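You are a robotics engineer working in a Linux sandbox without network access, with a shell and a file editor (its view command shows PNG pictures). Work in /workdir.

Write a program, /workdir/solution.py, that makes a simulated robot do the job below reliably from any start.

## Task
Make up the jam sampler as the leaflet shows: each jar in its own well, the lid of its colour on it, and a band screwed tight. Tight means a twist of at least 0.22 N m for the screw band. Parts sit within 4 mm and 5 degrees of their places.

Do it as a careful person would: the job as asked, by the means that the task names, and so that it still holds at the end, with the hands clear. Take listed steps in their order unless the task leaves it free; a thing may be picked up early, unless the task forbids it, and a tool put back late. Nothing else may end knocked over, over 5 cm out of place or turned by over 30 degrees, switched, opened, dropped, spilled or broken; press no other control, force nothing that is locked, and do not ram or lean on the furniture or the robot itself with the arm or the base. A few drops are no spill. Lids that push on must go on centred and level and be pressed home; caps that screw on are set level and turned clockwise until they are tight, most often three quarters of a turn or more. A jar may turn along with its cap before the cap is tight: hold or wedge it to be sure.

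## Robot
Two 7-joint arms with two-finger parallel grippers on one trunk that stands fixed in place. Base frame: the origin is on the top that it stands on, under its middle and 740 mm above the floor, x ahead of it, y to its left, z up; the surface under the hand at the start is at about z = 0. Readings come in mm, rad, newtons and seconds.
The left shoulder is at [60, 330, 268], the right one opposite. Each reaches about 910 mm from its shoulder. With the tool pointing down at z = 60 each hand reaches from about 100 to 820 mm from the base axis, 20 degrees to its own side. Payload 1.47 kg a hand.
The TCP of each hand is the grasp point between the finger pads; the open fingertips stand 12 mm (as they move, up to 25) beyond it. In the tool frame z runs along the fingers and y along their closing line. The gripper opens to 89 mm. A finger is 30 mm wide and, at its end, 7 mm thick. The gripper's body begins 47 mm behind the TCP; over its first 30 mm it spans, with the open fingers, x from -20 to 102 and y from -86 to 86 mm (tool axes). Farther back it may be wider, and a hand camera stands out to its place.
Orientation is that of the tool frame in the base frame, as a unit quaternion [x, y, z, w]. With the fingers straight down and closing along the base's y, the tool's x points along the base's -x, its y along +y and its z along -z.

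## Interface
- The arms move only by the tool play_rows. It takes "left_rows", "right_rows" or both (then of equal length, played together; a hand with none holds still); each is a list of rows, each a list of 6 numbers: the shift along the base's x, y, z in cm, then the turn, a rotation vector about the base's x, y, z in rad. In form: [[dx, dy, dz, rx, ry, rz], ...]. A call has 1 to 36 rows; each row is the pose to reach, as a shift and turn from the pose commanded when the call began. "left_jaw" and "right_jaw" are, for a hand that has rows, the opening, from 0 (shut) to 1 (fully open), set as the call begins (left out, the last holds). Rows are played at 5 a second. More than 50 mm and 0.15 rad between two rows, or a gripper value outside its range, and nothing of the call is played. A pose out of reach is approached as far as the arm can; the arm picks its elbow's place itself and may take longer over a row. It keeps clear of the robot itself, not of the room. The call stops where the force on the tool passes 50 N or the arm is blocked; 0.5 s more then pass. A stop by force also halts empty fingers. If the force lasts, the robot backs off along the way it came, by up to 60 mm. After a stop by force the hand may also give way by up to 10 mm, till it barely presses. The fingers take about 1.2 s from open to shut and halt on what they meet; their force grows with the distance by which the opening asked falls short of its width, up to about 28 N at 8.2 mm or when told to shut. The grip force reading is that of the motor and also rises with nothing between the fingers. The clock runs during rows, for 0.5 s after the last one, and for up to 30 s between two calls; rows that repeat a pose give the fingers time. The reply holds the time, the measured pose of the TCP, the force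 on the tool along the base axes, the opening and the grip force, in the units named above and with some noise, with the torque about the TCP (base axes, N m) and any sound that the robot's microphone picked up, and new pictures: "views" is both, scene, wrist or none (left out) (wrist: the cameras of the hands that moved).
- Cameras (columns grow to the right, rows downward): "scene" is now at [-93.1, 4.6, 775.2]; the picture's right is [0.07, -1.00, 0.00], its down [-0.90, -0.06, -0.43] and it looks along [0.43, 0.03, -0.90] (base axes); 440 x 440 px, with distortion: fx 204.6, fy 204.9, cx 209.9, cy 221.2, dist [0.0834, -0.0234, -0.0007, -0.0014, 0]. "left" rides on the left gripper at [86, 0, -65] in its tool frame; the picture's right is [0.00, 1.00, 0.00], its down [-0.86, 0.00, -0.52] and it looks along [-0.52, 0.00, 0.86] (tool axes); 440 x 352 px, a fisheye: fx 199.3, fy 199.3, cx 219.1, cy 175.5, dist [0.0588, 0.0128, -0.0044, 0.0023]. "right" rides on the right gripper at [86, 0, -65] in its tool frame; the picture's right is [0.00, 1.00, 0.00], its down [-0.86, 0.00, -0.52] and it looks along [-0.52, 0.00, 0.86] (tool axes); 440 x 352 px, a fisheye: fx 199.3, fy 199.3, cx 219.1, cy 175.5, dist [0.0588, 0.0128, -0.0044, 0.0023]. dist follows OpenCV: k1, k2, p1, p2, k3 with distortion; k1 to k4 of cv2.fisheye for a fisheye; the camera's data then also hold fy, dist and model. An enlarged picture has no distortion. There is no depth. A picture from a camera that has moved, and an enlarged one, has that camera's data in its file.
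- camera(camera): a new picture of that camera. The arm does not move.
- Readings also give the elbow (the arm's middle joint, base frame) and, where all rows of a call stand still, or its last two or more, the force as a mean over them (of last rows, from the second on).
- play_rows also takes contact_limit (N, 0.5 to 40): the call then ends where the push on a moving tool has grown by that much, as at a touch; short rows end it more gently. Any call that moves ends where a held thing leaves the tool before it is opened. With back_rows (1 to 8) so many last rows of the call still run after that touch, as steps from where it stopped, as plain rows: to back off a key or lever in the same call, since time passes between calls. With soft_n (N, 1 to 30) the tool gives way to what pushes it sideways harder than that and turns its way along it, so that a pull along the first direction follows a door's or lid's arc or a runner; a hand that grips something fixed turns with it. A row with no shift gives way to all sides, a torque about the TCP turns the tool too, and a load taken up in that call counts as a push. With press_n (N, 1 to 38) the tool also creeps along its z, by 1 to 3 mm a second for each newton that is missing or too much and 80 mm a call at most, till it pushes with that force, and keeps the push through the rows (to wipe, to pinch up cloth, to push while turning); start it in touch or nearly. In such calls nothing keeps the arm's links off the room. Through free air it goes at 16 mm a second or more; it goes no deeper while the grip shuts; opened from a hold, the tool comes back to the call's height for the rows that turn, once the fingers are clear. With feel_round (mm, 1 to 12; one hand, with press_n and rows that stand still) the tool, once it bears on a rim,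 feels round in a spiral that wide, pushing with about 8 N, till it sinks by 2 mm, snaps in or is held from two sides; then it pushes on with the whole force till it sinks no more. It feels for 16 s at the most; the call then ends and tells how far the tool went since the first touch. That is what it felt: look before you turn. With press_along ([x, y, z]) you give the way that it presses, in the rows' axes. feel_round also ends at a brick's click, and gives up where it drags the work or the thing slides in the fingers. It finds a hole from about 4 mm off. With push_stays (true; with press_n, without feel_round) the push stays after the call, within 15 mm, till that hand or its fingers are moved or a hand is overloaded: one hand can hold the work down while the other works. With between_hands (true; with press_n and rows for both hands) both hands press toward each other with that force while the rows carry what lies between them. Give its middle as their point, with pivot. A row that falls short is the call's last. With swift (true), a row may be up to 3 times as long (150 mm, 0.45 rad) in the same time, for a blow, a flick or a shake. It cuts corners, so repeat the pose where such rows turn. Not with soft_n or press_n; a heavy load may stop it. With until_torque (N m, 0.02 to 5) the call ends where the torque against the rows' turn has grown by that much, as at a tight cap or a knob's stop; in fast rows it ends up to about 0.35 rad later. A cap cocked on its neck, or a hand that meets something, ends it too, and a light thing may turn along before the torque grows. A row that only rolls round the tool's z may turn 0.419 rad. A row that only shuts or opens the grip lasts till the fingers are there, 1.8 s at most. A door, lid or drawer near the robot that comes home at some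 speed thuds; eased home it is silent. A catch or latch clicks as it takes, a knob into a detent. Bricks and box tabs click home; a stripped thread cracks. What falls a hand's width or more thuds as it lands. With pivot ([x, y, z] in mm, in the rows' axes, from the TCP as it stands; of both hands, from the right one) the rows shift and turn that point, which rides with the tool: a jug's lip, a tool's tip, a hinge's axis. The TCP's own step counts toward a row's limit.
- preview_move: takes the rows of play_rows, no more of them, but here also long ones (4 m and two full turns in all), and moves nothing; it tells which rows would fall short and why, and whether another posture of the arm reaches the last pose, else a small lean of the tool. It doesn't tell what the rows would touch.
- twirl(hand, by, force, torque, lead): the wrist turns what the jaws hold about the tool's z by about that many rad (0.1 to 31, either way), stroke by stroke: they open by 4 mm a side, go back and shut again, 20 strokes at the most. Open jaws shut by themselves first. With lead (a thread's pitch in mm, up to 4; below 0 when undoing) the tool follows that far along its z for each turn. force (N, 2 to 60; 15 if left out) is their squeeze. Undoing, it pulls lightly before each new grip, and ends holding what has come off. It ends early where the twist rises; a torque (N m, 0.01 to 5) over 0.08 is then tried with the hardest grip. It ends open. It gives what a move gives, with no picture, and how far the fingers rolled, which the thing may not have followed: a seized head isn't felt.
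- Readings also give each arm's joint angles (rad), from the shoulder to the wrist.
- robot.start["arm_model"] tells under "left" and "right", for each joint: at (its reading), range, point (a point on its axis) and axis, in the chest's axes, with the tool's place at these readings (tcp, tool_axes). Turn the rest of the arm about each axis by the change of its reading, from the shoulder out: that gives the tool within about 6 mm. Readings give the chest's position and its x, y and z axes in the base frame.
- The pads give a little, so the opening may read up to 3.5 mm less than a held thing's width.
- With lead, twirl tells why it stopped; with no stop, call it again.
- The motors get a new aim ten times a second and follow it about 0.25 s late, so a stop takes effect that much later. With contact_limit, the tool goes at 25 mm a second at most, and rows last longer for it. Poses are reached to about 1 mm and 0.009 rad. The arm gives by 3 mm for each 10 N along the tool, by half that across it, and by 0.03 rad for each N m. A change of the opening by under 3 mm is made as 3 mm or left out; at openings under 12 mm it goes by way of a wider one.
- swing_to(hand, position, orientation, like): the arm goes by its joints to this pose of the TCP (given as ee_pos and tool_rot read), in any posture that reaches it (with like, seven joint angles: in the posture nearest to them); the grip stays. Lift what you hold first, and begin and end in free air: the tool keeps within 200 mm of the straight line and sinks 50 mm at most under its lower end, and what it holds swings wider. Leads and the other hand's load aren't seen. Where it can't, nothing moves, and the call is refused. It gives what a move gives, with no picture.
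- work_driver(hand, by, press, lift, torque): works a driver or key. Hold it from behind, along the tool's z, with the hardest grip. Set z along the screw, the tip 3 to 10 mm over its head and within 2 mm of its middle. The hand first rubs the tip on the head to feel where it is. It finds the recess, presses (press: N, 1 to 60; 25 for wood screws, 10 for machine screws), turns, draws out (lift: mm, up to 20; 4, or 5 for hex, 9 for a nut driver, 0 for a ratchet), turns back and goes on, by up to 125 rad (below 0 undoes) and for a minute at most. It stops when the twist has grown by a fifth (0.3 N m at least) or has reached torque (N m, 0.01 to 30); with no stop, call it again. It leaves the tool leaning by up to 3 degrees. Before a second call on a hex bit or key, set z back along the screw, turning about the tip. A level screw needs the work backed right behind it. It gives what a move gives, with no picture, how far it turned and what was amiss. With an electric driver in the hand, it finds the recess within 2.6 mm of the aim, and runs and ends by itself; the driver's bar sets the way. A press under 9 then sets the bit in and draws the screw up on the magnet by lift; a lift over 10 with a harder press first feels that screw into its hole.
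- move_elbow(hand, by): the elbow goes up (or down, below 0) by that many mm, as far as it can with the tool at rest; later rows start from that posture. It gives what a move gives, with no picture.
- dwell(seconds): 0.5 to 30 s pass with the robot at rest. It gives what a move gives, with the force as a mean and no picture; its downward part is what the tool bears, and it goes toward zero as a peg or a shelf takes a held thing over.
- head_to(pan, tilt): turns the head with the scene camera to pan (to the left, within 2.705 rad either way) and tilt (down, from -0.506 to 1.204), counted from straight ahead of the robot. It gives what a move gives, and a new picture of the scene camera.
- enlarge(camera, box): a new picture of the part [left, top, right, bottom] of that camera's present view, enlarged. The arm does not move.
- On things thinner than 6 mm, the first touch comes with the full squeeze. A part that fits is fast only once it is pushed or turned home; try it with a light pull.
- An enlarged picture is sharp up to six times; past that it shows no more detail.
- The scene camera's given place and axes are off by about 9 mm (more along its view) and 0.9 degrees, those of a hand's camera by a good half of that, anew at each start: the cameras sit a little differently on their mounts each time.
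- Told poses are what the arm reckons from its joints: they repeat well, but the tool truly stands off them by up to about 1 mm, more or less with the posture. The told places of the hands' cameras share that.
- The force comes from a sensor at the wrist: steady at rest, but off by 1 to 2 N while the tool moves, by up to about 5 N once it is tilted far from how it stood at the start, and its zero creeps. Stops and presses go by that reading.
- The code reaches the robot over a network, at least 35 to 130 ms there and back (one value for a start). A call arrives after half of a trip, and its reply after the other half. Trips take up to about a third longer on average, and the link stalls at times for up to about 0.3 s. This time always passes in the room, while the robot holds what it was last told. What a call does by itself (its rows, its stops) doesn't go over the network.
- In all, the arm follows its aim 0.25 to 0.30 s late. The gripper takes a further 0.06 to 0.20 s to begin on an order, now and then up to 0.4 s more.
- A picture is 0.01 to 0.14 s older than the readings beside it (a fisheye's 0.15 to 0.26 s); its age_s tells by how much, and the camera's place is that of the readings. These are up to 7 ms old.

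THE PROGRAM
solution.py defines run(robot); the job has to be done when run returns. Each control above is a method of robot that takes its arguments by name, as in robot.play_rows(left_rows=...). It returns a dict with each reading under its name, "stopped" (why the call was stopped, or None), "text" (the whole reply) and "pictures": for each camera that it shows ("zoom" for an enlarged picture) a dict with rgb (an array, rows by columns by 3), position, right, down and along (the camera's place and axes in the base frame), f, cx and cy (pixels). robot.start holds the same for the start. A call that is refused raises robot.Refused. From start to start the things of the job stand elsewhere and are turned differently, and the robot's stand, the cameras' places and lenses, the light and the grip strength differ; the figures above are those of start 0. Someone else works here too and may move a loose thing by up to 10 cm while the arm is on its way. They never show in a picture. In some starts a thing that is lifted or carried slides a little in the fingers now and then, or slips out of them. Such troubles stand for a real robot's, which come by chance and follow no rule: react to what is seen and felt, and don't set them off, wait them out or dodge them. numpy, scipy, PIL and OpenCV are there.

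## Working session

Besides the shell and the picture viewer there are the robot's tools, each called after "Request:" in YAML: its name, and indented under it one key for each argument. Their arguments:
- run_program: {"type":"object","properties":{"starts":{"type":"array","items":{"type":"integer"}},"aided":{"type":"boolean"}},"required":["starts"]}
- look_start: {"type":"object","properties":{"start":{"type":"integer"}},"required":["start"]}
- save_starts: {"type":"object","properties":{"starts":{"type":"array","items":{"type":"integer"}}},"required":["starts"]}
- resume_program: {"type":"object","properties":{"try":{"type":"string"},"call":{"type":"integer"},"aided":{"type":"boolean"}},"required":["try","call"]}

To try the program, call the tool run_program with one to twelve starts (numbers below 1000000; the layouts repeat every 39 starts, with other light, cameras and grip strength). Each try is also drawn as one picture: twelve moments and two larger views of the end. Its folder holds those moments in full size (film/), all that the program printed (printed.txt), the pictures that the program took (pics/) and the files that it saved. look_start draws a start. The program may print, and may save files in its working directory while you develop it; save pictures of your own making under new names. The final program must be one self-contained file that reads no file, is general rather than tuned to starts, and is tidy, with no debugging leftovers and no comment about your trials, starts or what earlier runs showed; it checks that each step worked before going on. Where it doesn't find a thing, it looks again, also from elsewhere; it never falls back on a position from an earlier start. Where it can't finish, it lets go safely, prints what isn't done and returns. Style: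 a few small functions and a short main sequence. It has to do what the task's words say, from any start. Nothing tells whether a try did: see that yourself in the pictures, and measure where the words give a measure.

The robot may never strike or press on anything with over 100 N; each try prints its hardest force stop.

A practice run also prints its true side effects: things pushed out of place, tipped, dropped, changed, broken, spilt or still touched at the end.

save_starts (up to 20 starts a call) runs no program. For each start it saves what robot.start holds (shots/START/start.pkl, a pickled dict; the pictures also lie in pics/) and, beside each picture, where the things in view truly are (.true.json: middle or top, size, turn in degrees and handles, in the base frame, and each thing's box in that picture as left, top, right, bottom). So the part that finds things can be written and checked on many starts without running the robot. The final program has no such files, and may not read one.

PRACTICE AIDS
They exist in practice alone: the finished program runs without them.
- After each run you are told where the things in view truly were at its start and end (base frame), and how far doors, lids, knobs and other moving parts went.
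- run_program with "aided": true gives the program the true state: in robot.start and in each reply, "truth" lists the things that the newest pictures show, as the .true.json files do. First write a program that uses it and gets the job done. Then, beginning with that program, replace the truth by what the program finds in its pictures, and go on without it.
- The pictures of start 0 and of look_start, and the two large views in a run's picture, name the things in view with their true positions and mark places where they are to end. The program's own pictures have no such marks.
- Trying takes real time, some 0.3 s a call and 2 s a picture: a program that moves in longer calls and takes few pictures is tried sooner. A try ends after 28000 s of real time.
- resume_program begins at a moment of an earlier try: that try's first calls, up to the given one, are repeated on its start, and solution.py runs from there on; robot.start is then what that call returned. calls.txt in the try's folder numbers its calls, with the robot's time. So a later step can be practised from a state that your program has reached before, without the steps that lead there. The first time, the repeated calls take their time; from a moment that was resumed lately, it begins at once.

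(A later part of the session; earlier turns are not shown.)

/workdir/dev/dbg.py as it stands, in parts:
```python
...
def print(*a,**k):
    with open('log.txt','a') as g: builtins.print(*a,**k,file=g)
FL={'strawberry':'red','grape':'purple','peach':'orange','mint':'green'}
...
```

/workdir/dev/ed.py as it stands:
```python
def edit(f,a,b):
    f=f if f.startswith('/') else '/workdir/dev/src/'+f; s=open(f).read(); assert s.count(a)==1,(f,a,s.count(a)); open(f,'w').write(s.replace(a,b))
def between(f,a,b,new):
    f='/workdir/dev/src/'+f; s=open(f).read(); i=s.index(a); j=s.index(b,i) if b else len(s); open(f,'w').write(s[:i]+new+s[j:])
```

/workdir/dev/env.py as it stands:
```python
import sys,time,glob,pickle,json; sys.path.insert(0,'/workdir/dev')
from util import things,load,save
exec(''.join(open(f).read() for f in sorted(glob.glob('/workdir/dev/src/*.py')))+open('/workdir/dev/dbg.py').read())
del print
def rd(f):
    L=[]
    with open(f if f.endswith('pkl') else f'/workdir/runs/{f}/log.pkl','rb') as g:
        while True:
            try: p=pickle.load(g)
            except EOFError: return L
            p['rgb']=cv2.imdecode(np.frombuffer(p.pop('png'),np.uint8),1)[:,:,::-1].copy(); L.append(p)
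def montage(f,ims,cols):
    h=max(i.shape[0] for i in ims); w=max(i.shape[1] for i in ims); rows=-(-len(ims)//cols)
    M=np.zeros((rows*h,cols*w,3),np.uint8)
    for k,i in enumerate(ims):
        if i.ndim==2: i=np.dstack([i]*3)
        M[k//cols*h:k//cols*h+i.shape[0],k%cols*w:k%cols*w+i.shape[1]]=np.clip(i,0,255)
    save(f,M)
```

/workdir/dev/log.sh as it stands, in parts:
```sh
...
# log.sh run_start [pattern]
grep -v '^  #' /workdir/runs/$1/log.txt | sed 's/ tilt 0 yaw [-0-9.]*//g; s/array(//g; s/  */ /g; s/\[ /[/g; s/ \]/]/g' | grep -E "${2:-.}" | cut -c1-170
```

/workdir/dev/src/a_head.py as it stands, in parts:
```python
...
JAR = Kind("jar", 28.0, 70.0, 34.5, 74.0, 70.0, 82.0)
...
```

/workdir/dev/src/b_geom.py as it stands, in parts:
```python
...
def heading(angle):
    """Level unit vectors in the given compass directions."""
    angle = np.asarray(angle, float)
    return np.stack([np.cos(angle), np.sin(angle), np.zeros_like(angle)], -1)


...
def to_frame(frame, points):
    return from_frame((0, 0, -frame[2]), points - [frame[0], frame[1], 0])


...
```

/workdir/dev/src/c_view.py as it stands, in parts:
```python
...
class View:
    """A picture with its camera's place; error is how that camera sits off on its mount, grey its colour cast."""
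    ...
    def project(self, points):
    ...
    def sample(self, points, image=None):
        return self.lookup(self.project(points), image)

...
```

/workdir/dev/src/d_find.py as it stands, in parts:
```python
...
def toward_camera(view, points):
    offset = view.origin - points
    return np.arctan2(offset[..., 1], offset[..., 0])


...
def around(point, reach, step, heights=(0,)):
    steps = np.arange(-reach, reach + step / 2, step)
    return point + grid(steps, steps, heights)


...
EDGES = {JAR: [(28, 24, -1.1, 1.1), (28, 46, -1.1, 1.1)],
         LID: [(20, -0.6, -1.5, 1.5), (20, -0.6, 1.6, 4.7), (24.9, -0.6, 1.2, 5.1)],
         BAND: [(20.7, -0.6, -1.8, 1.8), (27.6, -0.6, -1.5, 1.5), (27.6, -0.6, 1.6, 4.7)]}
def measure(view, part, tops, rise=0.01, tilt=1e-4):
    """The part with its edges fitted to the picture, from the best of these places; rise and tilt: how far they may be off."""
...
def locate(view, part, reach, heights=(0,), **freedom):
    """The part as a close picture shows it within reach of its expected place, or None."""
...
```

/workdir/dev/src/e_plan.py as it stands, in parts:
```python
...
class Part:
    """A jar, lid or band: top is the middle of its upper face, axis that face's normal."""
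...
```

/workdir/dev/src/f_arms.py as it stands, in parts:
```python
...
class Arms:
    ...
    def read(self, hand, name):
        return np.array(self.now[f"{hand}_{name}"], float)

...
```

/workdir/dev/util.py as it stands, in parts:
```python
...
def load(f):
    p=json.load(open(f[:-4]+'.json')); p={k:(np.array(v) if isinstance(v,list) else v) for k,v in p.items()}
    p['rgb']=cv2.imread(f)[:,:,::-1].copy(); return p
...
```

```bash
cd /workdir; cat runs/02[0-7]_start*/log.txt | grep '^locate jar' | grep ' 82\. *\]' | sed 's/ tilt 0 yaw [-0-9.]*//g; s/  */ /g; s/\[ /[/g; s/ \]/]/g' | awk '{print}' | python3 -c "
import sys,re
rows=[]
for l in sys.stdin:
    m=re.search(r'\] ([0-9.]+) \[([^\]]*)\] \[[^\]]*\] ([0-9.]+) T\[([^\]]*)\]',l)
    if m:
        T=[float(x) for x in m.group(4).split()]
        rows.append((float(m.group(3)),float(m.group(1)),(T[0]**2+T[1]**2)**.5,l.strip()))
    else: print('??',l.strip())
print(len(rows))
for r in sorted(rows)[:25]: print('%.1f'%r[2],r[3][:130])
print()
for r in sorted(rows,key=lambda r:-r[2])[:12]: print('%.1f'%r[2],r[3][:130])
"
```

```text
?? locate jar purple [314.3 28.7 82.] 0.04 T[-1.3 -25.7 0.]
?? locate jar purple [314.3 28.7 82.] 0.03 T[-1.3 -25.7 0.]
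?? locate jar purple [314.3 28.7 82.] 0.02 T[-1.3 -25.7 0.]
?? locate jar purple [314.3 28.7 82.] 0.04 T[-1.3 -25.7 0.]
?? locate jar purple [314.3 28.7 82.] 0.05 T[-1.3 -25.7 0.]
?? locate jar purple [314.3 28.7 82.] 0.02 T[-1.3 -25.7 0.]
?? locate jar purple [314.3 28.7 82.] 0.03 T[-1.3 -25.7 0.]
?? locate jar purple [314.3 28.7 82.] 0.04 T[-1.3 -25.7 0.]
?? locate jar purple [314.3 28.7 82.] 0.04 T[-1.3 -25.7 0.]
?? locate jar purple [314.3 28.7 82.] 0.04 T[-1.3 -25.7 0.]
?? locate jar purple [314.3 28.7 82.] 0.04 T[-1.3 -25.7 0.]
?? locate jar purple [314.3 28.7 82.] 0.04 T[-1.3 -25.7 0.]
?? locate jar purple [314.3 28.7 82.] 0.04 T[-1.3 -25.7 0.]
?? locate jar purple [314.3 28.7 82.] 0.04 T[-1.3 -25.7 0.]
?? locate jar purple [314.3 28.7 82.] 0.06 T[-1.3 -25.7 0.]
?? locate jar purple [314.3 28.7 82.] 0.05 T[-1.3 -25.7 0.]
?? locate jar purple [314.3 28.7 82.] 0.04 T[-1.3 -25.7 0.]
?? locate jar purple [314.3 28.7 82.] 0.05 T[-1.3 -25.7 0.]
?? locate jar purple [314.3 28.7 82.] 0.04 T[-1.3 -25.7 0.]
?? locate jar purple [314.3 28.7 82.] 0.04 T[-1.3 -25.7 0.]
?? locate jar purple [314.3 28.7 82.] 0.03 T[-1.3 -25.7 0.]
?? locate jar purple [314.3 28.7 82.] 0.03 T[-1.3 -25.7 0.]
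?? locate jar purple [314.3 28.7 82.] 0.04 T[-1.3 -25.7 0.]
?? locate jar purple [314.3 28.7 82.] 0.02 T[-1.3 -25.7 0.]
?? locate jar purple [314.3 28.7 82.] 0.05 T[-1.3 -25.7 0.]
?? locate jar purple [314.3 28.7 82.] 0.03 T[-1.3 -25.7 0.]
?? locate jar purple [314.3 28.7 82.] 0.05 T[-1.3 -25.7 0.]
?? locate jar purple [314.3 28.7 82.] 0.03 T[-1.3 -25.7 0.]
?? locate jar purple [307.1 24.6 82.] 0.07 T[5.9 -21.6 0.]
?? locate jar purple [307.1 24.6 82.] 0.04 T[5.9 -21.6 0.]
?? locate jar purple [307.1 24.6 82.] 0.05 T[5.9 -21.6 0.]
?? locate jar purple [307.1 24.6 82.] 0.05 T[5.9 -21.6 0.]
?? locate jar purple [307.1 24.6 82.] 0.04 T[5.9 -21.6 0.]
?? locate jar purple [307.1 24.6 82.] 0.05 T[5.9 -21.6 0.]
?? locate jar purple [307.1 24.6 82.] 0.05 T[5.9 -21.6 0.]
?? locate jar purple [307.1 24.6 82.] 0.04 T[5.9 -21.6 0.]
?? locate jar purple [307.1 24.6 82.] 0.04 T[5.9 -21.6 0.]
?? locate jar purple [307.1 24.6 82.] 0.05 T[5.9 -21.6 0.]
?? locate jar purple [307.1 24.6 82.] 0.06 T[5.9 -21.6 0.]
?? locate jar purple [307.1 24.6 82.] 0.04 T[5.9 -21.6 0.]
?? locate jar purple [307.1 24.6 82.] 0.05 T[5.9 -21.6 0.]
?? locate jar purple [307.1 24.6 82.] 0.05 T[5.9 -21.6 0.]
?? locate jar purple [307.1 24.6 82.] 0.05 T[5.9 -21.6 0.]
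?? locate jar purple [307.1 24.6 82.] 0.05 T[5.9 -21.6 0.]
?? locate jar purple [307.1 24.6 82.] 0.04 T[5.9 -21.6 0.]
?? locate jar purple [307.1 24.6 82.] 0.05 T[5.9 -21.6 0.]
?? locate jar purple [307.1 24.6 82.] 0.05 T[5.9 -21.6 0.]
?? locate jar purple [307.1 24.6 82.] 0.05 T[5.9 -21.6 0.]
?? locate jar purple [307.1 24.6 82.] 0.05 T[5.9 -21.6 0.]
?? locate jar purple [307.1 24.6 82.] 0.05 T[5.9 -21.6 0.]
?? locate jar purple [307.1 24.6 82.] 0.05 T[5.9 -21.6 0.]
?? locate jar purple [307.1 24.6 82.] 0.05 T[5.9 -21.6 0.]
?? locate jar purple [307.1 24.6 82.] 0.05 T[5.9 -21.6 0.]
?? locate jar purple [307.1 24.6 82.] 0.04 T[5.9 -21.6 0.]
?? locate jar purple [307.1 24.6 82.] 0.06 T[5.9 -21.6 0.]
?? locate jar purple [307.1 24.6 82.] 0.04 T[5.9 -21.6 0.]
?? locate jar purple [307.1 24.6 82.] 0.06 T[5.9 -21.6 0.]
?? locate jar purple [307.1 24.6 82.] 0.05 T[5.9 -21.6 0.]
?? locate jar purple [307.1 24.6 82.] 0.05 T[5.9 -21.6 0.]
?? locate jar purple [307.1 24.6 82.] 0.04 T[5.9 -21.6 0.]
?? locate jar purple [307.1 24.6 82.] 0.05 T[5.9 -21.6 0.]
?? locate jar purple [307.1 24.6 82.] 0.05 T[5.9 -21.6 0.]
?? locate jar purple [307.1 24.6 82.] 0.05 T[5.9 -21.6 0.]
?? locate jar purple [307.1 24.6 82.] 0.06 T[5.9 -21.6 0.]
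?? locate jar purple [307.1 24.6 82.] 0.06 T[5.9 -21.6 0.]
?? locate jar purple [307.1 24.6 82.] 0.04 T[5.9 -21.6 0.]
?? locate jar orange [205.3 -30.6 82.] 0.13 T[-20.3 -11.4 0.]
?? locate jar orange [205.3 -30.6 82.] 0.11 T[-20.3 -11.4 0.]
?? locate jar orange [205.3 -30.6 82.] 0.11 T[-20.3 -11.4 0.]
?? locate jar orange [205.3 -30.6 82.] 0.11 T[-20.3 -11.4 0.]
?? locate jar orange [205.3 -30.6 82.] 0.12 T[-20.3 -11.4 0.]
?? locate jar orange [205.3 -30.6 82.] 0.12 T[-20.3 -11.4 0.]
?? locate jar orange [205.3 -30.6 82.] 0.11 T[-20.3 -11.4 0.]
?? locate jar orange [205.3 -30.6 82.] 0.12 T[-20.3 -11.4 0.]
?? locate jar orange [205.3 -30.6 82.] 0.11 T[-20.3 -11.4 0.]
?? locate jar orange [205.3 -30.6 82.] 0.10 T[-20.3 -11.4 0.]
?? locate jar orange [205.3 -30.6 82.] 0.13 T[-20.3 -11.4 0.]
?? locate jar orange [205.3 -30.6 82.] 0.12 T[-20.3 -11.4 0.]
?? locate jar orange [205.3 -30.6 82.] 0.11 T[-20.3 -11.4 0.]
?? locate jar orange [205.3 -30.6 82.] 0.12 T[-20.3 -11.4 0.]
?? locate jar orange [205.3 -30.6 82.] 0.10 T[-20.3 -11.4 0.]
?? locate jar orange [205.3 -30.6 82.] 0.12 T[-20.3 -11.4 0.]
?? locate jar orange [205.3 -30.6 82.] 0.15 T[-20.3 -11.4 0.]
?? locate jar orange [205.3 -30.6 82.] 0.12 T[-20.3 -11.4 0.]
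?? locate jar orange [205.3 -30.6 82.] 0.12 T[-20.3 -11.4 0.]
?? locate jar orange [205.3 -30.6 82.] 0.10 T[-20.3 -11.4 0.]
?? locate jar orange [205.3 -30.6 82.] 0.11 T[-20.3 -11.4 0.]
?? locate jar orange [205.3 -30.6 82.] 0.11 T[-20.3 -11.4 0.]
?? locate jar orange [205.3 -30.6 82.] 0.10 T[-20.3 -11.4 0.]
?? locate jar orange [205.3 -30.6 82.] 0.11 T[-20.3 -11.4 0.]
?? locate jar orange [205.3 -30.6 82.] 0.11 T[-20.3 -11.4 0.]
?? locate jar orange [205.3 -30.6 82.] 0.12 T[-20.3 -11.4 0.]
?? locate jar orange [205.3 -30.6 82.] 0.12 T[-20.3 -11.4 0.]
?? locate jar orange [205.3 -30.6 82.] 0.12 T[-20.3 -11.4 0.]
?? locate jar orange [205.3 -30.6 82.] 0.12 T[-20.3 -11.4 0.]
?? locate jar orange [205.3 -30.6 82.] 0.14 T[-20.3 -11.4 0.]
?? locate jar orange [205.3 -30.6 82.] 0.11 T[-20.3 -11.4 0.]
?? locate jar orange [205.3 -30.6 82.] 0.10 T[-20.3 -11.4 0.]
?? locate jar orange [205.3 -30.6 82.] 0.13 T[-20.3 -11.4 0.]
?? locate jar orange [205.3 -30.6 82.] 0.13 T[-20.3 -11.4 0.]
?? locate jar orange [205.3 -30.6 82.] 0.10 T[-20.3 -11.4 0.]
?? locate jar orange [205.3 -30.6 82.] 0.11 T[-20.3 -11.4 0.]
?? locate jar orange [205.3 -30.6 82.] 0.12 T[-20.3 -11.4 0.]
?? locate jar orange [205.3 -30.6 82.] 0.10 T[-20.3 -11.4 0.]
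?? locate jar orange [205.3 -30.6 82.] 0.11 T[-20.3 -11.4 0.]
?? locate jar orange [205.3 -30.6 82.] 0.13 T[-20.3 -11.4 0.]
?? locate jar orange [205.3 -30.6 82.] 0.09 T[-20.3 -11.4 0.]
?? locate jar orange [205.3 -30.6 82.] 0.11 T[-20.3 -11.4 0.]
?? locate jar orange [205.3 -30.6 82.] 0.14 T[-20.3 -11.4 0.]
?? locate jar orange [205.3 -30.6 82.] 0.13 T[-20.3 -11.4 0.]
?? locate jar orange [205.3 -30.6 82.] 0.12 T[-20.3 -11.4 0.]
?? locate jar orange [205.3 -30.6 82.] 0.13 T[-20.3 -11.4 0.]
?? locate jar orange [205.3 -30.6 82.] 0.11 T[-20.3 -11.4 0.]
?? locate jar orange [205.3 -30.6 82.] 0.13 T[-20.3 -11.4 0.]
?? locate jar orange [205.3 -30.6 82.] 0.11 T[-20.3 -11.4 0.]
?? locate jar orange [205.3 -30.6 82.] 0.09 T[-20.3 -11.4 0.]
?? locate jar orange [205.3 -30.6 82.] 0.12 T[-20.3 -11.4 0.]
?? locate jar orange [205.3 -30.6 82.] 0.11 T[-20.3 -11.4 0.]
?? locate jar orange [205.3 -30.6 82.] 0.11 T[-20.3 -11.4 0.]
204
4.8 locate jar red [355.2 194.4 82.] 0.21 [-12.7 2. 0.] [-0. 0.] 0.23 T[-4.5 1.6 -0.]
3.1 locate jar red [355.2 194.4 82.] 0.29 [-14.1 3.2 -0.] [0. 0.] 0.23 T[-3.1 0.3 0.]
3.1 locate jar red [355.2 194.4 82.] 0.19 [-14.1 2.7 -0.] [0. -0.] 0.25 T[-3. 0.9 0.]
4.8 locate jar red [355.2 194.4 82.] 0.20 [-12.7 1.9 0.] [-0. 0.] 0.25 T[-4.5 1.7 -0.]
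5.9 locate jar red [355.2 194.4 82.] 0.21 [-11.7 1.6 0.] [-0. -0.] 0.25 T[-5.5 2. -0.]
5.2 locate jar red [355.2 194.4 82.] 0.22 [-12.2 2.1 0.] [-0. -0.] 0.25 T[-5. 1.5 -0.]
4.8 locate jar red [355.2 194.4 82.] 0.25 [-12.6 2. -0.] [-0. 0.] 0.25 T[-4.5 1.6 0.]
4.8 locate jar red [355.2 194.4 82.] 0.17 [-12.7 1.9 0.] [-0. 0.] 0.27 T[-4.5 1.7 -0.]
3.4 locate jar red [355.2 194.4 82.] 0.18 [-13.9 2.9 -0.] [0. 0.] 0.27 T[-3.3 0.7 0.]
5.5 locate jar red [355.2 194.4 82.] 0.18 [-11.9 1.7 0.] [-0. -0.] 0.27 T[-5.2 1.9 -0.]
5.4 locate jar red [355.2 194.4 82.] 0.20 [-12. 2.1 0.] [-0. -0.] 0.27 T[-5.2 1.5 -0.]
6.3 locate jar red [355.2 194.4 82.] 0.20 [-11.3 1.2 0.] [-0. -0.] 0.27 T[-5.8 2.4 -0.]
6.6 locate jar red [355.2 194.4 82.] 0.21 [-11.3 0.6 0.] [-0. -0.] 0.27 T[-5.9 3. -0.]
5.2 locate jar red [355.2 194.4 82.] 0.22 [-12.2 1.8 0.] [-0. -0.] 0.27 T[-4.9 1.7 -0.]
6.6 locate jar red [355.2 194.4 82.] 0.26 [-11.3 0.6 0.] [-0. -0.] 0.27 T[-5.9 3. -0.]
3.9 locate jar red [355.2 194.4 82.] 0.27 [-13.2 3.3 -0.] [0. 0.] 0.27 T[-3.9 0.3 0.]
9.0 locate jar red [259.6 439. 82.] 0.32 [12.1 -14.2 0.] [0. 0.] 0.27 T[1.3 -8.9 -0.]
4.9 locate jar orange [202. -33.2 82.] 0.68 [-13.4 -12.2 -0.] [0. 0.] 0.27 T[-3.6 3.3 0.]
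4.4 locate jar red [355.2 194.4 82.] 0.19 [-12.9 2.9 0.] [-0. 0.] 0.29 T[-4.3 0.7 -0.]
3.4 locate jar red [355.2 194.4 82.] 0.20 [-13.8 2.9 -0.] [0. -0.] 0.29 T[-3.3 0.7 0.]
5.1 locate jar red [355.2 194.4 82.] 0.20 [-12.4 1.8 0.] [-0. -0.] 0.29 T[-4.8 1.8 -0.]
6.4 locate jar red [355.2 194.4 82.] 0.22 [-11.4 0.9 0.] [-0. -0.] 0.29 T[-5.8 2.7 -0.]
2.9 locate jar red [355.2 194.4 82.] 0.23 [-14.2 3.4 -0.] [0. 0.] 0.29 T[-2.9 0.1 0.]
3.4 locate jar red [355.2 194.4 82.] 0.23 [-14. 2.6 -0.] [0. 0.] 0.29 T[-3.2 1. 0.]
6.4 locate jar red [355.2 194.4 82.] 0.23 [-11.5 0.8 0.] [-0. -0.] 0.29 T[-5.7 2.8 -0.]

22.2 locate jar orange [205.3 -30.6 82.] 0.28 [1.9 -11. 0.] [-0. -0.] 0.44 T[-22.2 -0.3 -0.]
16.1 locate jar purple [261.7 92.8 82.] 0.36 [-10. -12.2 0.] [0. 0.] 0.56 T[11.3 11.4 -0.]
15.0 locate jar red [320.8 -167.9 82.] 1.00 [-12.4 -8.9 -0.] [-0. -0.] 0.58 T[12.7 7.9 0.]
9.0 locate jar red [259.6 439. 82.] 0.32 [12.1 -14.2 0.] [0. 0.] 0.27 T[1.3 -8.9 -0.]
7.3 locate jar red [355.2 194.4 82.] 0.23 [-10.8 -0.1 -0.] [-0. -0.] 0.31 T[-6.3 3.7 0.]
6.7 locate jar red [355.2 194.4 82.] 0.25 [-10.9 1.1 -0.] [-0. -0.] 0.29 T[-6.2 2.5 0.]
6.6 locate jar red [355.2 194.4 82.] 0.24 [-11.1 1. 0.] [-0. -0.] 0.33 T[-6.1 2.6 -0.]
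6.6 locate jar red [355.2 194.4 82.] 0.23 [-11.1 0.8 0.] [-0. -0.] 0.33 T[-6. 2.8 -0.]
6.6 locate jar red [355.2 194.4 82.] 0.21 [-11.3 0.6 0.] [-0. -0.] 0.27 T[-5.9 3. -0.]
6.6 locate jar red [355.2 194.4 82.] 0.26 [-11.3 0.6 0.] [-0. -0.] 0.27 T[-5.9 3. -0.]
6.5 locate jar red [355.2 194.4 82.] 0.22 [-11.4 0.6 0.] [-0. -0.] 0.35 T[-5.8 3. -0.]
6.5 locate jar red [355.2 194.4 82.] 0.21 [-11.4 0.5 -0.] [-0. -0.] 0.35 T[-5.8 3. 0.]
```

```bash
cd /workdir; cat > dev/t7.py <<'EOF'
exec(open('/workdir/dev/env.py').read())
ims=[]
for run_,tag,col,top in (('027_start3','lid red','red',[320.8,-167.9,82]),('027_start35','lid purple','purple',[261.7,92.8,82])):
    L=[p for p in rd(run_) if p['tag']==tag]
    for p in L[2:4]:
        v=View(p,*p['cal']); im=cv2.resize(p['rgb'],None,fx=1,fy=1).copy()
        ims.append(im)
        print(p['n'],im.shape)
montage('/workdir/view/a.png',ims,2)
EOF
python3 dev/t7.py
```

```text
179 (440, 440, 3)
186 (440, 440, 3)
170 (440, 440, 3)
177 (440, 440, 3)
```

View /workdir/view/a.png

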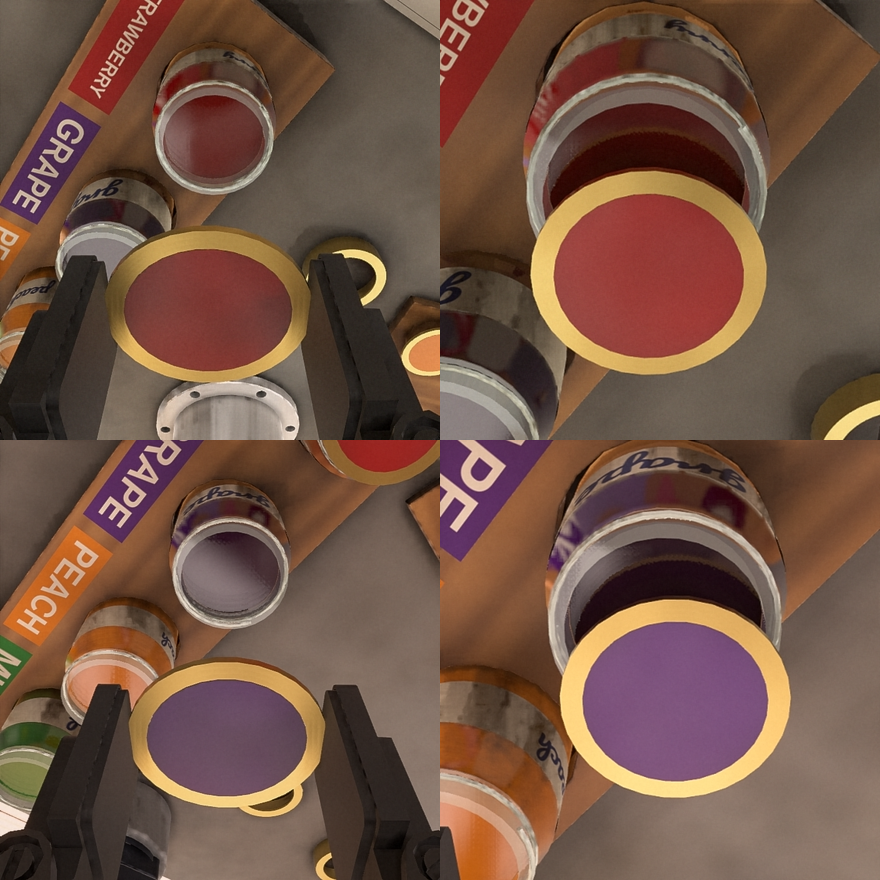

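```bash
cd /workdir; cat > dev/jarset.py <<'EOF'
exec(open('/workdir/dev/env.py').read())
# collects zoom pictures aimed at a jar (no lid on), with truth
out=[]
for f in sorted(glob.glob('/workdir/runs/0[12]*_start*/log.pkl')):
    try: L=rd(f)
    except Exception as e: continue
    seen={}
    for p in L:
        if not p.get('cal') or not p.get('truth') or p.get('model') or not p['tag'].startswith(('lid ','jar ')): continue
        col=p['tag'].split()[1]
        for x in p['truth']:
            if x['name'].endswith('jam jar') and FL[x['name'].split()[0]]==col and x['tilt']<2:
                top=np.array([*x['centre'][:2],x['centre'][2]+35])
                lids=[y for y in p['truth'] if y['name'].endswith('flat lid') and np.linalg.norm(np.array(y['centre'])-top)<25]
                v=View(p,*p['cal']); px=v.project(top)
                if lids or not(60<px[0]<380 and 30<px[1]<400): continue
                h=p['cam']; tcp=np.array(p['readings'][h+'_ee_pos']); w=p['readings'][h+'_width']
                case='held' if (p['tag'].startswith('jar') and abs(w-55)<3) else 'aim' if p['tag'].startswith('lid') else 'sits' if top[2]>76 else 'inspect'
                if case=='aim' and (abs(tcp[2]-195)>5 or np.linalg.norm((tcp-top)[:2])>60): continue
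                seen[(case,col)]=seen.get((case,col),0)+1
                if seen[(case,col)]>2: continue
                q={k:p[k] for k in p if k!='truth'}; q.update(top=top,col=col,case=case,run=f.split('/')[-2]); out.append(q)
pickle.dump(out,open('/workdir/dev/jarset.pkl','wb'))
from collections import Counter
print(Counter(p['case'] for p in out))
EOF
python3 dev/jarset.py; nproc
```

```text
Counter({'held': 153, 'inspect': 78, 'sits': 75, 'aim': 61})
2
```

```bash
cd /workdir; cat > dev/t7.py <<'EOF'
exec(open('/workdir/dev/env.py').read())
S=pickle.load(open('/workdir/dev/jarset.pkl','rb'))
ims=[]
for case in ('aim','sits','inspect','held'):
    acc=[];ex=[]
    for p in [p for p in S if p['case']==case][-40:]:
        v=View(p,*p['cal']); part=measure(v,Part(JAR,p['col'],p['top']),around(p['top'],2,0.5)); top=part.top
        a=toward_camera(v,top)+np.radians(np.arange(-180,180,1.5)); r=np.arange(16,32,0.1)
        pts=top+r[:,None,None]*heading(a)[None]
        im=v.sample(pts); acc.append(np.tanh(4*np.linalg.norm(np.roll(im,4,0)-np.roll(im,-4,0),axis=-1))); ex.append(im*110)
    m=np.mean(acc,0); 
    m3=np.dstack([m*255]*3); m3[::20,:4]=(255,0,0)
    ims+=[m3,ex[0],ex[15],ex[-1]]
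montage('/workdir/view/a.png',ims,4)
EOF
python3 dev/t7.py
```

```text
(no output)
```

View /workdir/view/a.png

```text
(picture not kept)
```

```bash
cd /workdir; cat > dev/t7.py <<'EOF'
exec(open('/workdir/dev/env.py').read())
_p=print
def print(*a,**k): pass
S=pickle.load(open('/workdir/dev/jarset.pkl','rb'))
old=[(28, 24, -1.1, 1.1), (28, 46, -1.1, 1.1)]
for name,E in (('old',old),('new',old+[(21.1,-0.6,-1.5,1.5),(24.4,-0.6,1.7,4.6)])):
    EDGES[JAR]=E
    for case in ('aim','sits','inspect','held'):
        R=[];rng=np.random.default_rng(0)
        for p in [p for p in S if p['case']==case]:
            v=View(p,*p['cal']); guess=Part(JAR,p['col'],p['top']+np.append(rng.uniform(-3,3,2),0))
            part=measure(v,guess,around(guess.top,5,0.5)) if case=='held' else locate(v,guess,18)
            if not part: R.append([99,99,0]); continue
            e=to_frame((0,0,toward_camera(v,p['top'])),part.top-p['top']); R.append([e[0],e[1],part.score])
        R=np.array(R); d=np.hypot(R[:,0],R[:,1]); ok=d<3
        _p(name,case,len(R),'bad',(~ok).sum(),np.round(R[~ok,2],2).tolist(),'mean %.2f %.2f sd %.2f %.2f max %.1f'%(*R[ok,:2].mean(0),*R[ok,:2].std(0),d[ok].max()),'score',np.round(np.percentile(R[ok,2],[0,5,50]),2).tolist())
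EOF
python3 dev/t7.py
```

```text
old aim 61 bad 3 [0.54, 0.56, 0.62] mean -0.11 -0.05 sd 0.56 0.58 max 1.7 score [0.73, 0.75, 0.88]
old sits 75 bad 0 [] mean -0.25 0.03 sd 0.68 0.91 max 2.3 score [0.73, 0.81, 0.92]
old inspect 78 bad 0 [] mean 0.09 0.19 sd 0.60 0.80 max 1.8 score [0.79, 0.88, 0.96]
old held 153 bad 0 [] mean -0.13 0.14 sd 0.73 0.89 max 2.6 score [0.75, 0.85, 0.94]
new aim 61 bad 0 [] mean -0.11 -0.04 sd 0.58 0.52 max 1.5 score [0.73, 0.8, 0.91]
new sits 75 bad 0 [] mean -0.24 0.04 sd 0.68 0.91 max 2.3 score [0.85, 0.88, 0.94]
new inspect 78 bad 0 [] mean 0.10 0.21 sd 0.61 0.80 max 1.9 score [0.81, 0.88, 0.96]
new held 153 bad 0 [] mean -0.07 0.14 sd 0.75 0.88 max 2.6 score [0.56, 0.68, 0.9]
```

```bash
cd /workdir; n=$(grep -n '===== tighten purple' runs/027_start7/log.txt | cut -d: -f1); tail -n +$n runs/027_start7/log.txt | sed 's/ tilt 0 yaw/ yaw/g; s/array(//g; s/  */ /g; s/\[ /[/g; s/ \]/]/g' | cut -c1-250 | head -60
```

```text
===== tighten purple
tighten plan right 9.2 [275.9 323.6 100. 85.2 -48.] [280.4 348.8 58.6 80. 44.]
 #425 t732 r n9 [275.7 323.7 174.8] 85/-48.1 F [0.5 1.5 0.] Tz 0.06 w 65.5 q [0.7 0.5 0.6 2. 0.3 -0.1 -0.7] right_jaw=0.74 
band [0.5 -1.6 -0.] 0.76 T[0.4 0.4 0.] yaw 152.0
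 #428 t737 r n17 [276.1 322. 99.8] 85/-47.7 F [0.7 1. -0.2] Tz 0.08 w 65.5 q [0.7 0.7 0.6 2. 0.2 -0.3 -0.7] act_limit=6 
 #430 t741 l n15 [289.2 394.7 109.7] 80/44.0 F [1.2 -1.1 5.8] Tz -0.11 w 66.8 q [-0.6 -0.1 -0.1 2.6 0.5 1.3 0.4] left_jaw=0.74 
 #431 t742 l n16 [289.4 394.8 109.7] 80/43.9 F [0.5 -0.1 5.1] Tz -0.19 w 66.8 q [-0.6 -0.1 -0.1 2.6 0.5 1.3 0.4] act_limit=6 row 3 (left hand): the force on the tool changed by as much as was asked; the commanded pose now li
 #432 t743 l n1 [289.3 395. 109.7] 80/44.0 F [1.4 -1.6 6.1] Tz -0.14 w 66.8 q [-0.6 -0.1 -0.1 2.6 0.5 1.3 0.4] left_jaw=0.74 
 #433 t745 l n4 [289.4 395.2 109.7] 80/44.1 F [0.5 -2.4 10.6] Tz -0.12 w 67.2 q [-0.6 -0.1 -0.1 2.6 0.5 1.3 0.4] 
tighten plan left 12.6 [273.7 339.4 99. -64.8 -55.] [283.5 312.5 58.6 -70. 44.]
 #434 t746 r n0 [276.2 321.9 99.9] 85/-47.7 F [0.7 0.9 -0.2] Tz 0.09 w 65.5 q [0.7 0.7 0.6 2. 0.2 -0.3 -0.7] hand=right by=200 
 #435 t748 r n9 [275.7 321.6 340.5] 85/-47.8 F [0.7 1.1 -0.3] Tz 0.08 w 65.5 q [0.7 0.3 0.5 1.8 0.3 0.3 -0.5] 
 #436 t752 r n0 [185.6 -710. 319.6] -72/0.1 F [0.2 -0.2 0.5] Tz -0.01 w 65.5 q [-0.5 -0.3 -0.6 2. -0.2 1.4 0.2] hand=right position=[186.12894495810747, -709.5938477422344, 320.0] like=[-0.5, -0.4, -0.65, 2.05, -0.2, 1.4, 0.2] ientation=[0.8109631195
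 #438 t758 l n29 [273.7 338.8 172.8] -65/-55.2 F [0.6 0.9 -0.1] Tz -0.15 w 66.5 q [-0.1 -1.1 -1. 3. 0.1 1.1 -1.8] left_jaw=0.74 
band [-0.1 -0.8 -0.] 0.79 T[1. -0.4 0.] yaw 152.0
 #441 t763 l n17 [273.7 339. 99.5] -65/-55.1 F [0.8 1. 0.2] Tz -0.17 w 66.5 q [0.1 -0.8 -1.3 3.1 0. 0.9 -2.] act_limit=6 
 #443 t771 r n36 [300.4 266.5 109.4] -70/43.9 F [0.7 1. 1.2] Tz 0.14 w 65.5 q [0.6 0.6 0.6 1.9 0.9 0.3 1.4] right_jaw=0.74 
 #444 t772 r n1 [300.2 266. 109.6] -70/43.8 F [0.3 2.8 2.4] Tz 0.06 w 65.5 q [0.6 0.6 0.6 1.9 0.9 0.3 1.4] right_jaw=0.74 
 #445 t774 r n16 [300.3 267. 108.9] -70/44.1 F [1.4 0.2 3.7] Tz 0.15 w 66.0 q [0.6 0.6 0.6 1.9 0.9 0.3 1.4] act_limit=6 row 4 (right hand): the force on the tool changed by as much as was asked; the commanded pose now l
 #446 t774 r n1 [300.9 266.2 109.1] -70/44.1 F [1.3 1.2 4.3] Tz 0.14 w 66.0 q [0.6 0.6 0.6 1.9 0.9 0.3 1.4] right_jaw=0.74 
 #447 t776 r n4 [299.8 266.2 109.1] -70/44.0 F [1.5 1.3 4.8] Tz 0.16 w 66.0 q [0.6 0.6 0.6 1.9 0.9 0.3 1.4] 
tighten plan right 13.3 [279.4 323.9 100. 115.2 -48.] [270.6 348. 58.6 110. 44.]
 #448 t778 l n0 [274. 339. 99.8] -65/-55.0 F [0.6 0.8 0.] Tz -0.16 w 66.5 q [-0.4 -0.4 -0.6 3. 0.7 1.1 -2.5] hand=left by=200 
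 #450 t784 l n26 [185.8 709.6 319.7] 71/-0.1 F [0.4 -0.2 0.5] Tz -0.03 w 66.5 q [-1.3 -0.3 0. 2.1 0. 1.4 -0.] 
 #451 t785 l n0 [185.8 710.1 319.4] 71/-0.1 F [0.3 -0.2 1.] Tz -0.02 w 66.5 q [-0.5 -0.3 -0.6 2.1 -0.2 1.4 0.2] hand=left position=[186.12894495810747, 709.5938477422344, 320.0] like=[-0.5, -0.4, -0.65, 2.05, -0.2, 1.4, 0.2] ientation=[0.810963119505
 #453 t793 r n33 [278.3 323.8 172.9] 115/-48.0 F [0.5 1.5 0.1] Tz 0.14 w 65.5 q [0.2 1. 1.1 1.8 -0.4 0.4 -0.8] right_jaw=0.74 
band [0.7 -1.4 -0.] 0.76 T[0.2 0.2 0.] yaw 152.0
 #456 t798 r n17 [280.3 322.8 100.3] 115/-48.2 F [0.5 1.5 0.3] Tz 0.14 w 65.5 q [0.3 1.1 1.1 1.8 -0.4 0.3 -0.9] act_limit=6 
 #458 t802 l n16 [255. 391.5 109.6] 110/44.4 F [0.8 -1.9 5.5] Tz -0.22 w 66.5 q [-0.5 -0.5 -0.5 2.9 0.5 1.1 0.7] left_jaw=0.74 
 #459 t803 l n16 [255.8 391.7 109.] 110/43.7 F [0.8 0.2 4.5] Tz -0.18 w 66.8 q [-0.5 -0.5 -0.5 2.9 0.5 1.1 0.7] act_limit=6 row 4 (left hand): the force on the tool changed by as much as was asked; the commanded pose now li
 #460 t804 l n1 [255.4 391.9 109.1] 110/44.0 F [1.4 -2.2 6.8] Tz -0.27 w 66.8 q [-0.5 -0.5 -0.5 2.9 0.5 1.1 0.7] left_jaw=0.74 
 #461 t805 l n4 [255.3 392.5 109.] 110/43.9 F [2. -2.2 8.6] Tz -0.25 w 66.8 q [-0.5 -0.5 -0.5 2.9 0.5 1.1 0.7] 
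tighten plan right 19.6 [280.4 324.4 100. -54.8 48.] [270.6 348. 58.6 110. 44.]
 #463 t809 l n15 [184.8 710.2 318.6] 72/0.0 F [0.9 -0.2 0.6] Tz -0.03 w 66.5 q [-0.5 -0.3 -0.6 2.1 -0.2 1.4 0.2] 
 #464 t811 r n0 [280.4 323.1 101.4] 115/-48.3 F [0.6 1.3 0.3] Tz 0.14 w 65.5 q [0.9 0.7 0.3 1.7 1.1 0.5 -1.9] hand=right by=200 
 #466 t818 r n32 [280.5 324.1 174.] -55/47.9 F [0.4 1.3 0.3] Tz 0.13 w 65.5 q [1.4 0.7 -0.5 1.5 1.3 1.1 1.3] right_jaw=0.74 
band [0.4 -1.5 -0.] 0.94 T[0.5 0.3 0.] yaw 152.0
 #469 t824 r n17 [280.7 323.1 100.7] -55/48.3 F [0.5 1.6 0.3] Tz 0.15 w 65.5 q [1.4 0.8 -0.4 1.5 1.4 1. 1.1] act_limit=6 
 #471 t827 l n15 [254.7 391.5 109.4] 110/44.1 F [0.8 -1.6 4.6] Tz -0.21 w 66.5 q [-0.5 -0.5 -0.5 2.9 0.5 1.1 0.7] left_jaw=0.74 
 #472 t829 l n16 [255.2 392. 109.1] 110/43.9 F [1. -0.6 4.6] Tz -0.19 w 66.8 q [-0.5 -0.5 -0.5 2.9 0.5 1.1 0.7] act_limit=6 row 4 (left hand): the force on the tool changed by as much as was asked; the commanded pose now li
 #473 t829 l n1 [254.9 392.2 109.3] 110/44.0 F [0.9 -1. 6.1] Tz -0.18 w 66.8 q [-0.5 -0.5 -0.5 2.9 0.5 1.1 0.7] left_jaw=0.74 
 #474 t831 l n4 [254.4 392.6 109.2] 110/44.0 F [2.5 -2.2 9.8] Tz -0.3 w 66.8 q [-0.5 -0.5 -0.5 2.9 0.5 1.1 0.7] 
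tighten plan left 26.6 [274.8 336.5 100. 115.2 48.] [283.5 312.5 58.6 -70. 44.]
 #476 t840 r n36 [304.1 -574.5 340.1] -68/9.2 F [0.4 0.2 0.4] Tz 0.0 w 65.5 q [0.7 -0.9 -1. 2. -0.6 1.8 1.1] 
 #477 t843 r n9 [184.8 -710.9 319.7] -71/0.1 F [0.6 0. 0.5] Tz -0.01 w 65.5 q [0.5 -1.1 -1. 2. -0.9 1.9 0.8] 
 #478 t845 r n0 [186. -710.1 319.8] -72/-0.1 F [0.6 -0.1 1.1] Tz -0.02 w 65.5 q [-0.5 -0.3 -0.6 2.1 -0.2 1.4 0.2] hand=right position=[186.12894495810747, -709.5938477422344, 320.0] like=[-0.5, -0.4, -0.65, 2.05, -0.2, 1.4, 0.2] ientation=[0.81096311
 #480 t849 l n15 [185.5 708.9 318.7] 72/0.1 F [0.3 -0.4 0.8] Tz -0.02 w 66.5 q [-0.5 -0.3 -0.6 2.1 -0.2 1.4 0.2] 
tighten plan right 27.9 [276.4 326.4 100.6 -94.8 42.] [280.4 348.8 58.6 80. 44.]
 #482 t857 r n36 [276.3 326.1 175.] -95/42.1 F [0.7 0.9 -0.1] Tz 0.08 w 65.5 q [1.1 0.5 0.2 1.9 0.6 0.1 2.3] right_jaw=0.74 
band [0.3 -0.8 -0.] 0.94 T[0.6 -0.4 0.] yaw 152.0
 #485 t862 r n17 [276.6 326. 101.] -95/42.1 F [0.8 0.8 0.] Tz 0.09 w 65.5 q [0.9 0.7 0.4 1.9 0.6 -0.1 2.2] act_limit=6 
 #487 t866 l n15 [288.6 395.3 109.2] 80/44.3 F [1.5 -0.1 5.3] Tz -0.17 w 66.8 q [-0.3 -0.1 -0.4 2.6 0.4 1.3 0.4] left_jaw=0.74 
 #488 t867 l n16 [288.7 395.3 109.3] 80/44.1 F [-0.3 0.1 5.4] Tz -0.15 w 67.2 q [-0.3 -0.1 -0.4 2.6 0.4 1.3 0.4] act_limit=6 row 3 (left hand): the force on the tool changed by as much as was asked; the commanded pose now li
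 #489 t868 l n1 [288.8 395.4 109.3] 80/44.2 F [-0.6 -1.4 6.7] Tz -0.11 w 67.2 q [-0.3 -0.1 -0.4 2.6 0.4 1.3 0.4] left_jaw=0.74 
 #490 t869 l n4 [288.8 395.4 109.4] 80/43.9 F [-1.2 -1.7 7.5] Tz -0.06 w 67.2 q [-0.3 -0.1 -0.4 2.6 0.4 1.3 0.4] 
Stopped: the band could not be turned tight. Not done: band of the purple jar tight; band of the orange jar tight; band of the green jar tight
 #491 t870 r n1 [276.7 325.8 101.2] -95/42.1 F [0.6 1. 0.] Tz 0.08 w 69.5 q [0.9 0.7 0.4 1.9 0.6 -0.1 2.2] right_jaw=0.79 
 #493 t879 r n36 [203.5 -697.4 316.4] -72/0.5 F [0.3 0. 0.4] Tz 0.0 w 69.5 q [-0.6 -0.3 -0.5 2.1 -0.2 1.4 0.2] 
 #494 t880 r n3 [185.7 -709.7 321.] -72/0.1 F [0.4 0.3 0.5] Tz -0.01 w 69.5 q [-0.6 -0.3 -0.6 2. -0.2 1.4 0.2] 
 #495 t882 l n1 [289.4 395.9 109.7] 80/43.9 F [1.3 0.3 -0.2] Tz -0.17 w 69.5 q [-0.3 -0.1 -0.4 2.6 0.4 1.3 0.4] left_jaw=0.79 
```

```bash
cd /workdir; cat dev/t6.py; cd dev; python3 -c "
from ed import *
edit('d_find.py','JAR: [(28, 24, -1.1, 1.1), (28, 46, -1.1, 1.1)],','JAR: [(28, 24, -1.1, 1.1), (28, 46, -1.1, 1.1), (21.1, -0.6, -1.5, 1.5), (24.4, -0.6, 1.7, 4.6)],')
edit('d_find.py','return found if found and found.score > 0.5 else None','return found if found and found.score > 0.6 else None')
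"
```

```text
exec(open('/workdir/dev/env.py').read())
for s in range(39):
    t=table_of(things(s))
    if t.leaflet is None: t.leaflet=find_leaflet(View(load(f'/workdir/shots/{s}/pics/000_scene.png')))[0]
    t.lane=[t.leaflet[1]-480,t.leaflet[1]+480]
    t.loose=[]; t.filled={c:BAND for c in COLOURS}
    for c in COLOURS:
        pl=tightening_plans(t,t.well(c,85),'right')
        if len(pl)<3 or pl[0].cost>10: print(s,c,t.well(c)[:2],' '.join('%s%.0f/%.0f+%.0f[%.0f]'%(p.hand[0],*np.degrees([p.pose[3],p.pose[4],p.second[4]]),p.cost) for p in pl[:4]))
```

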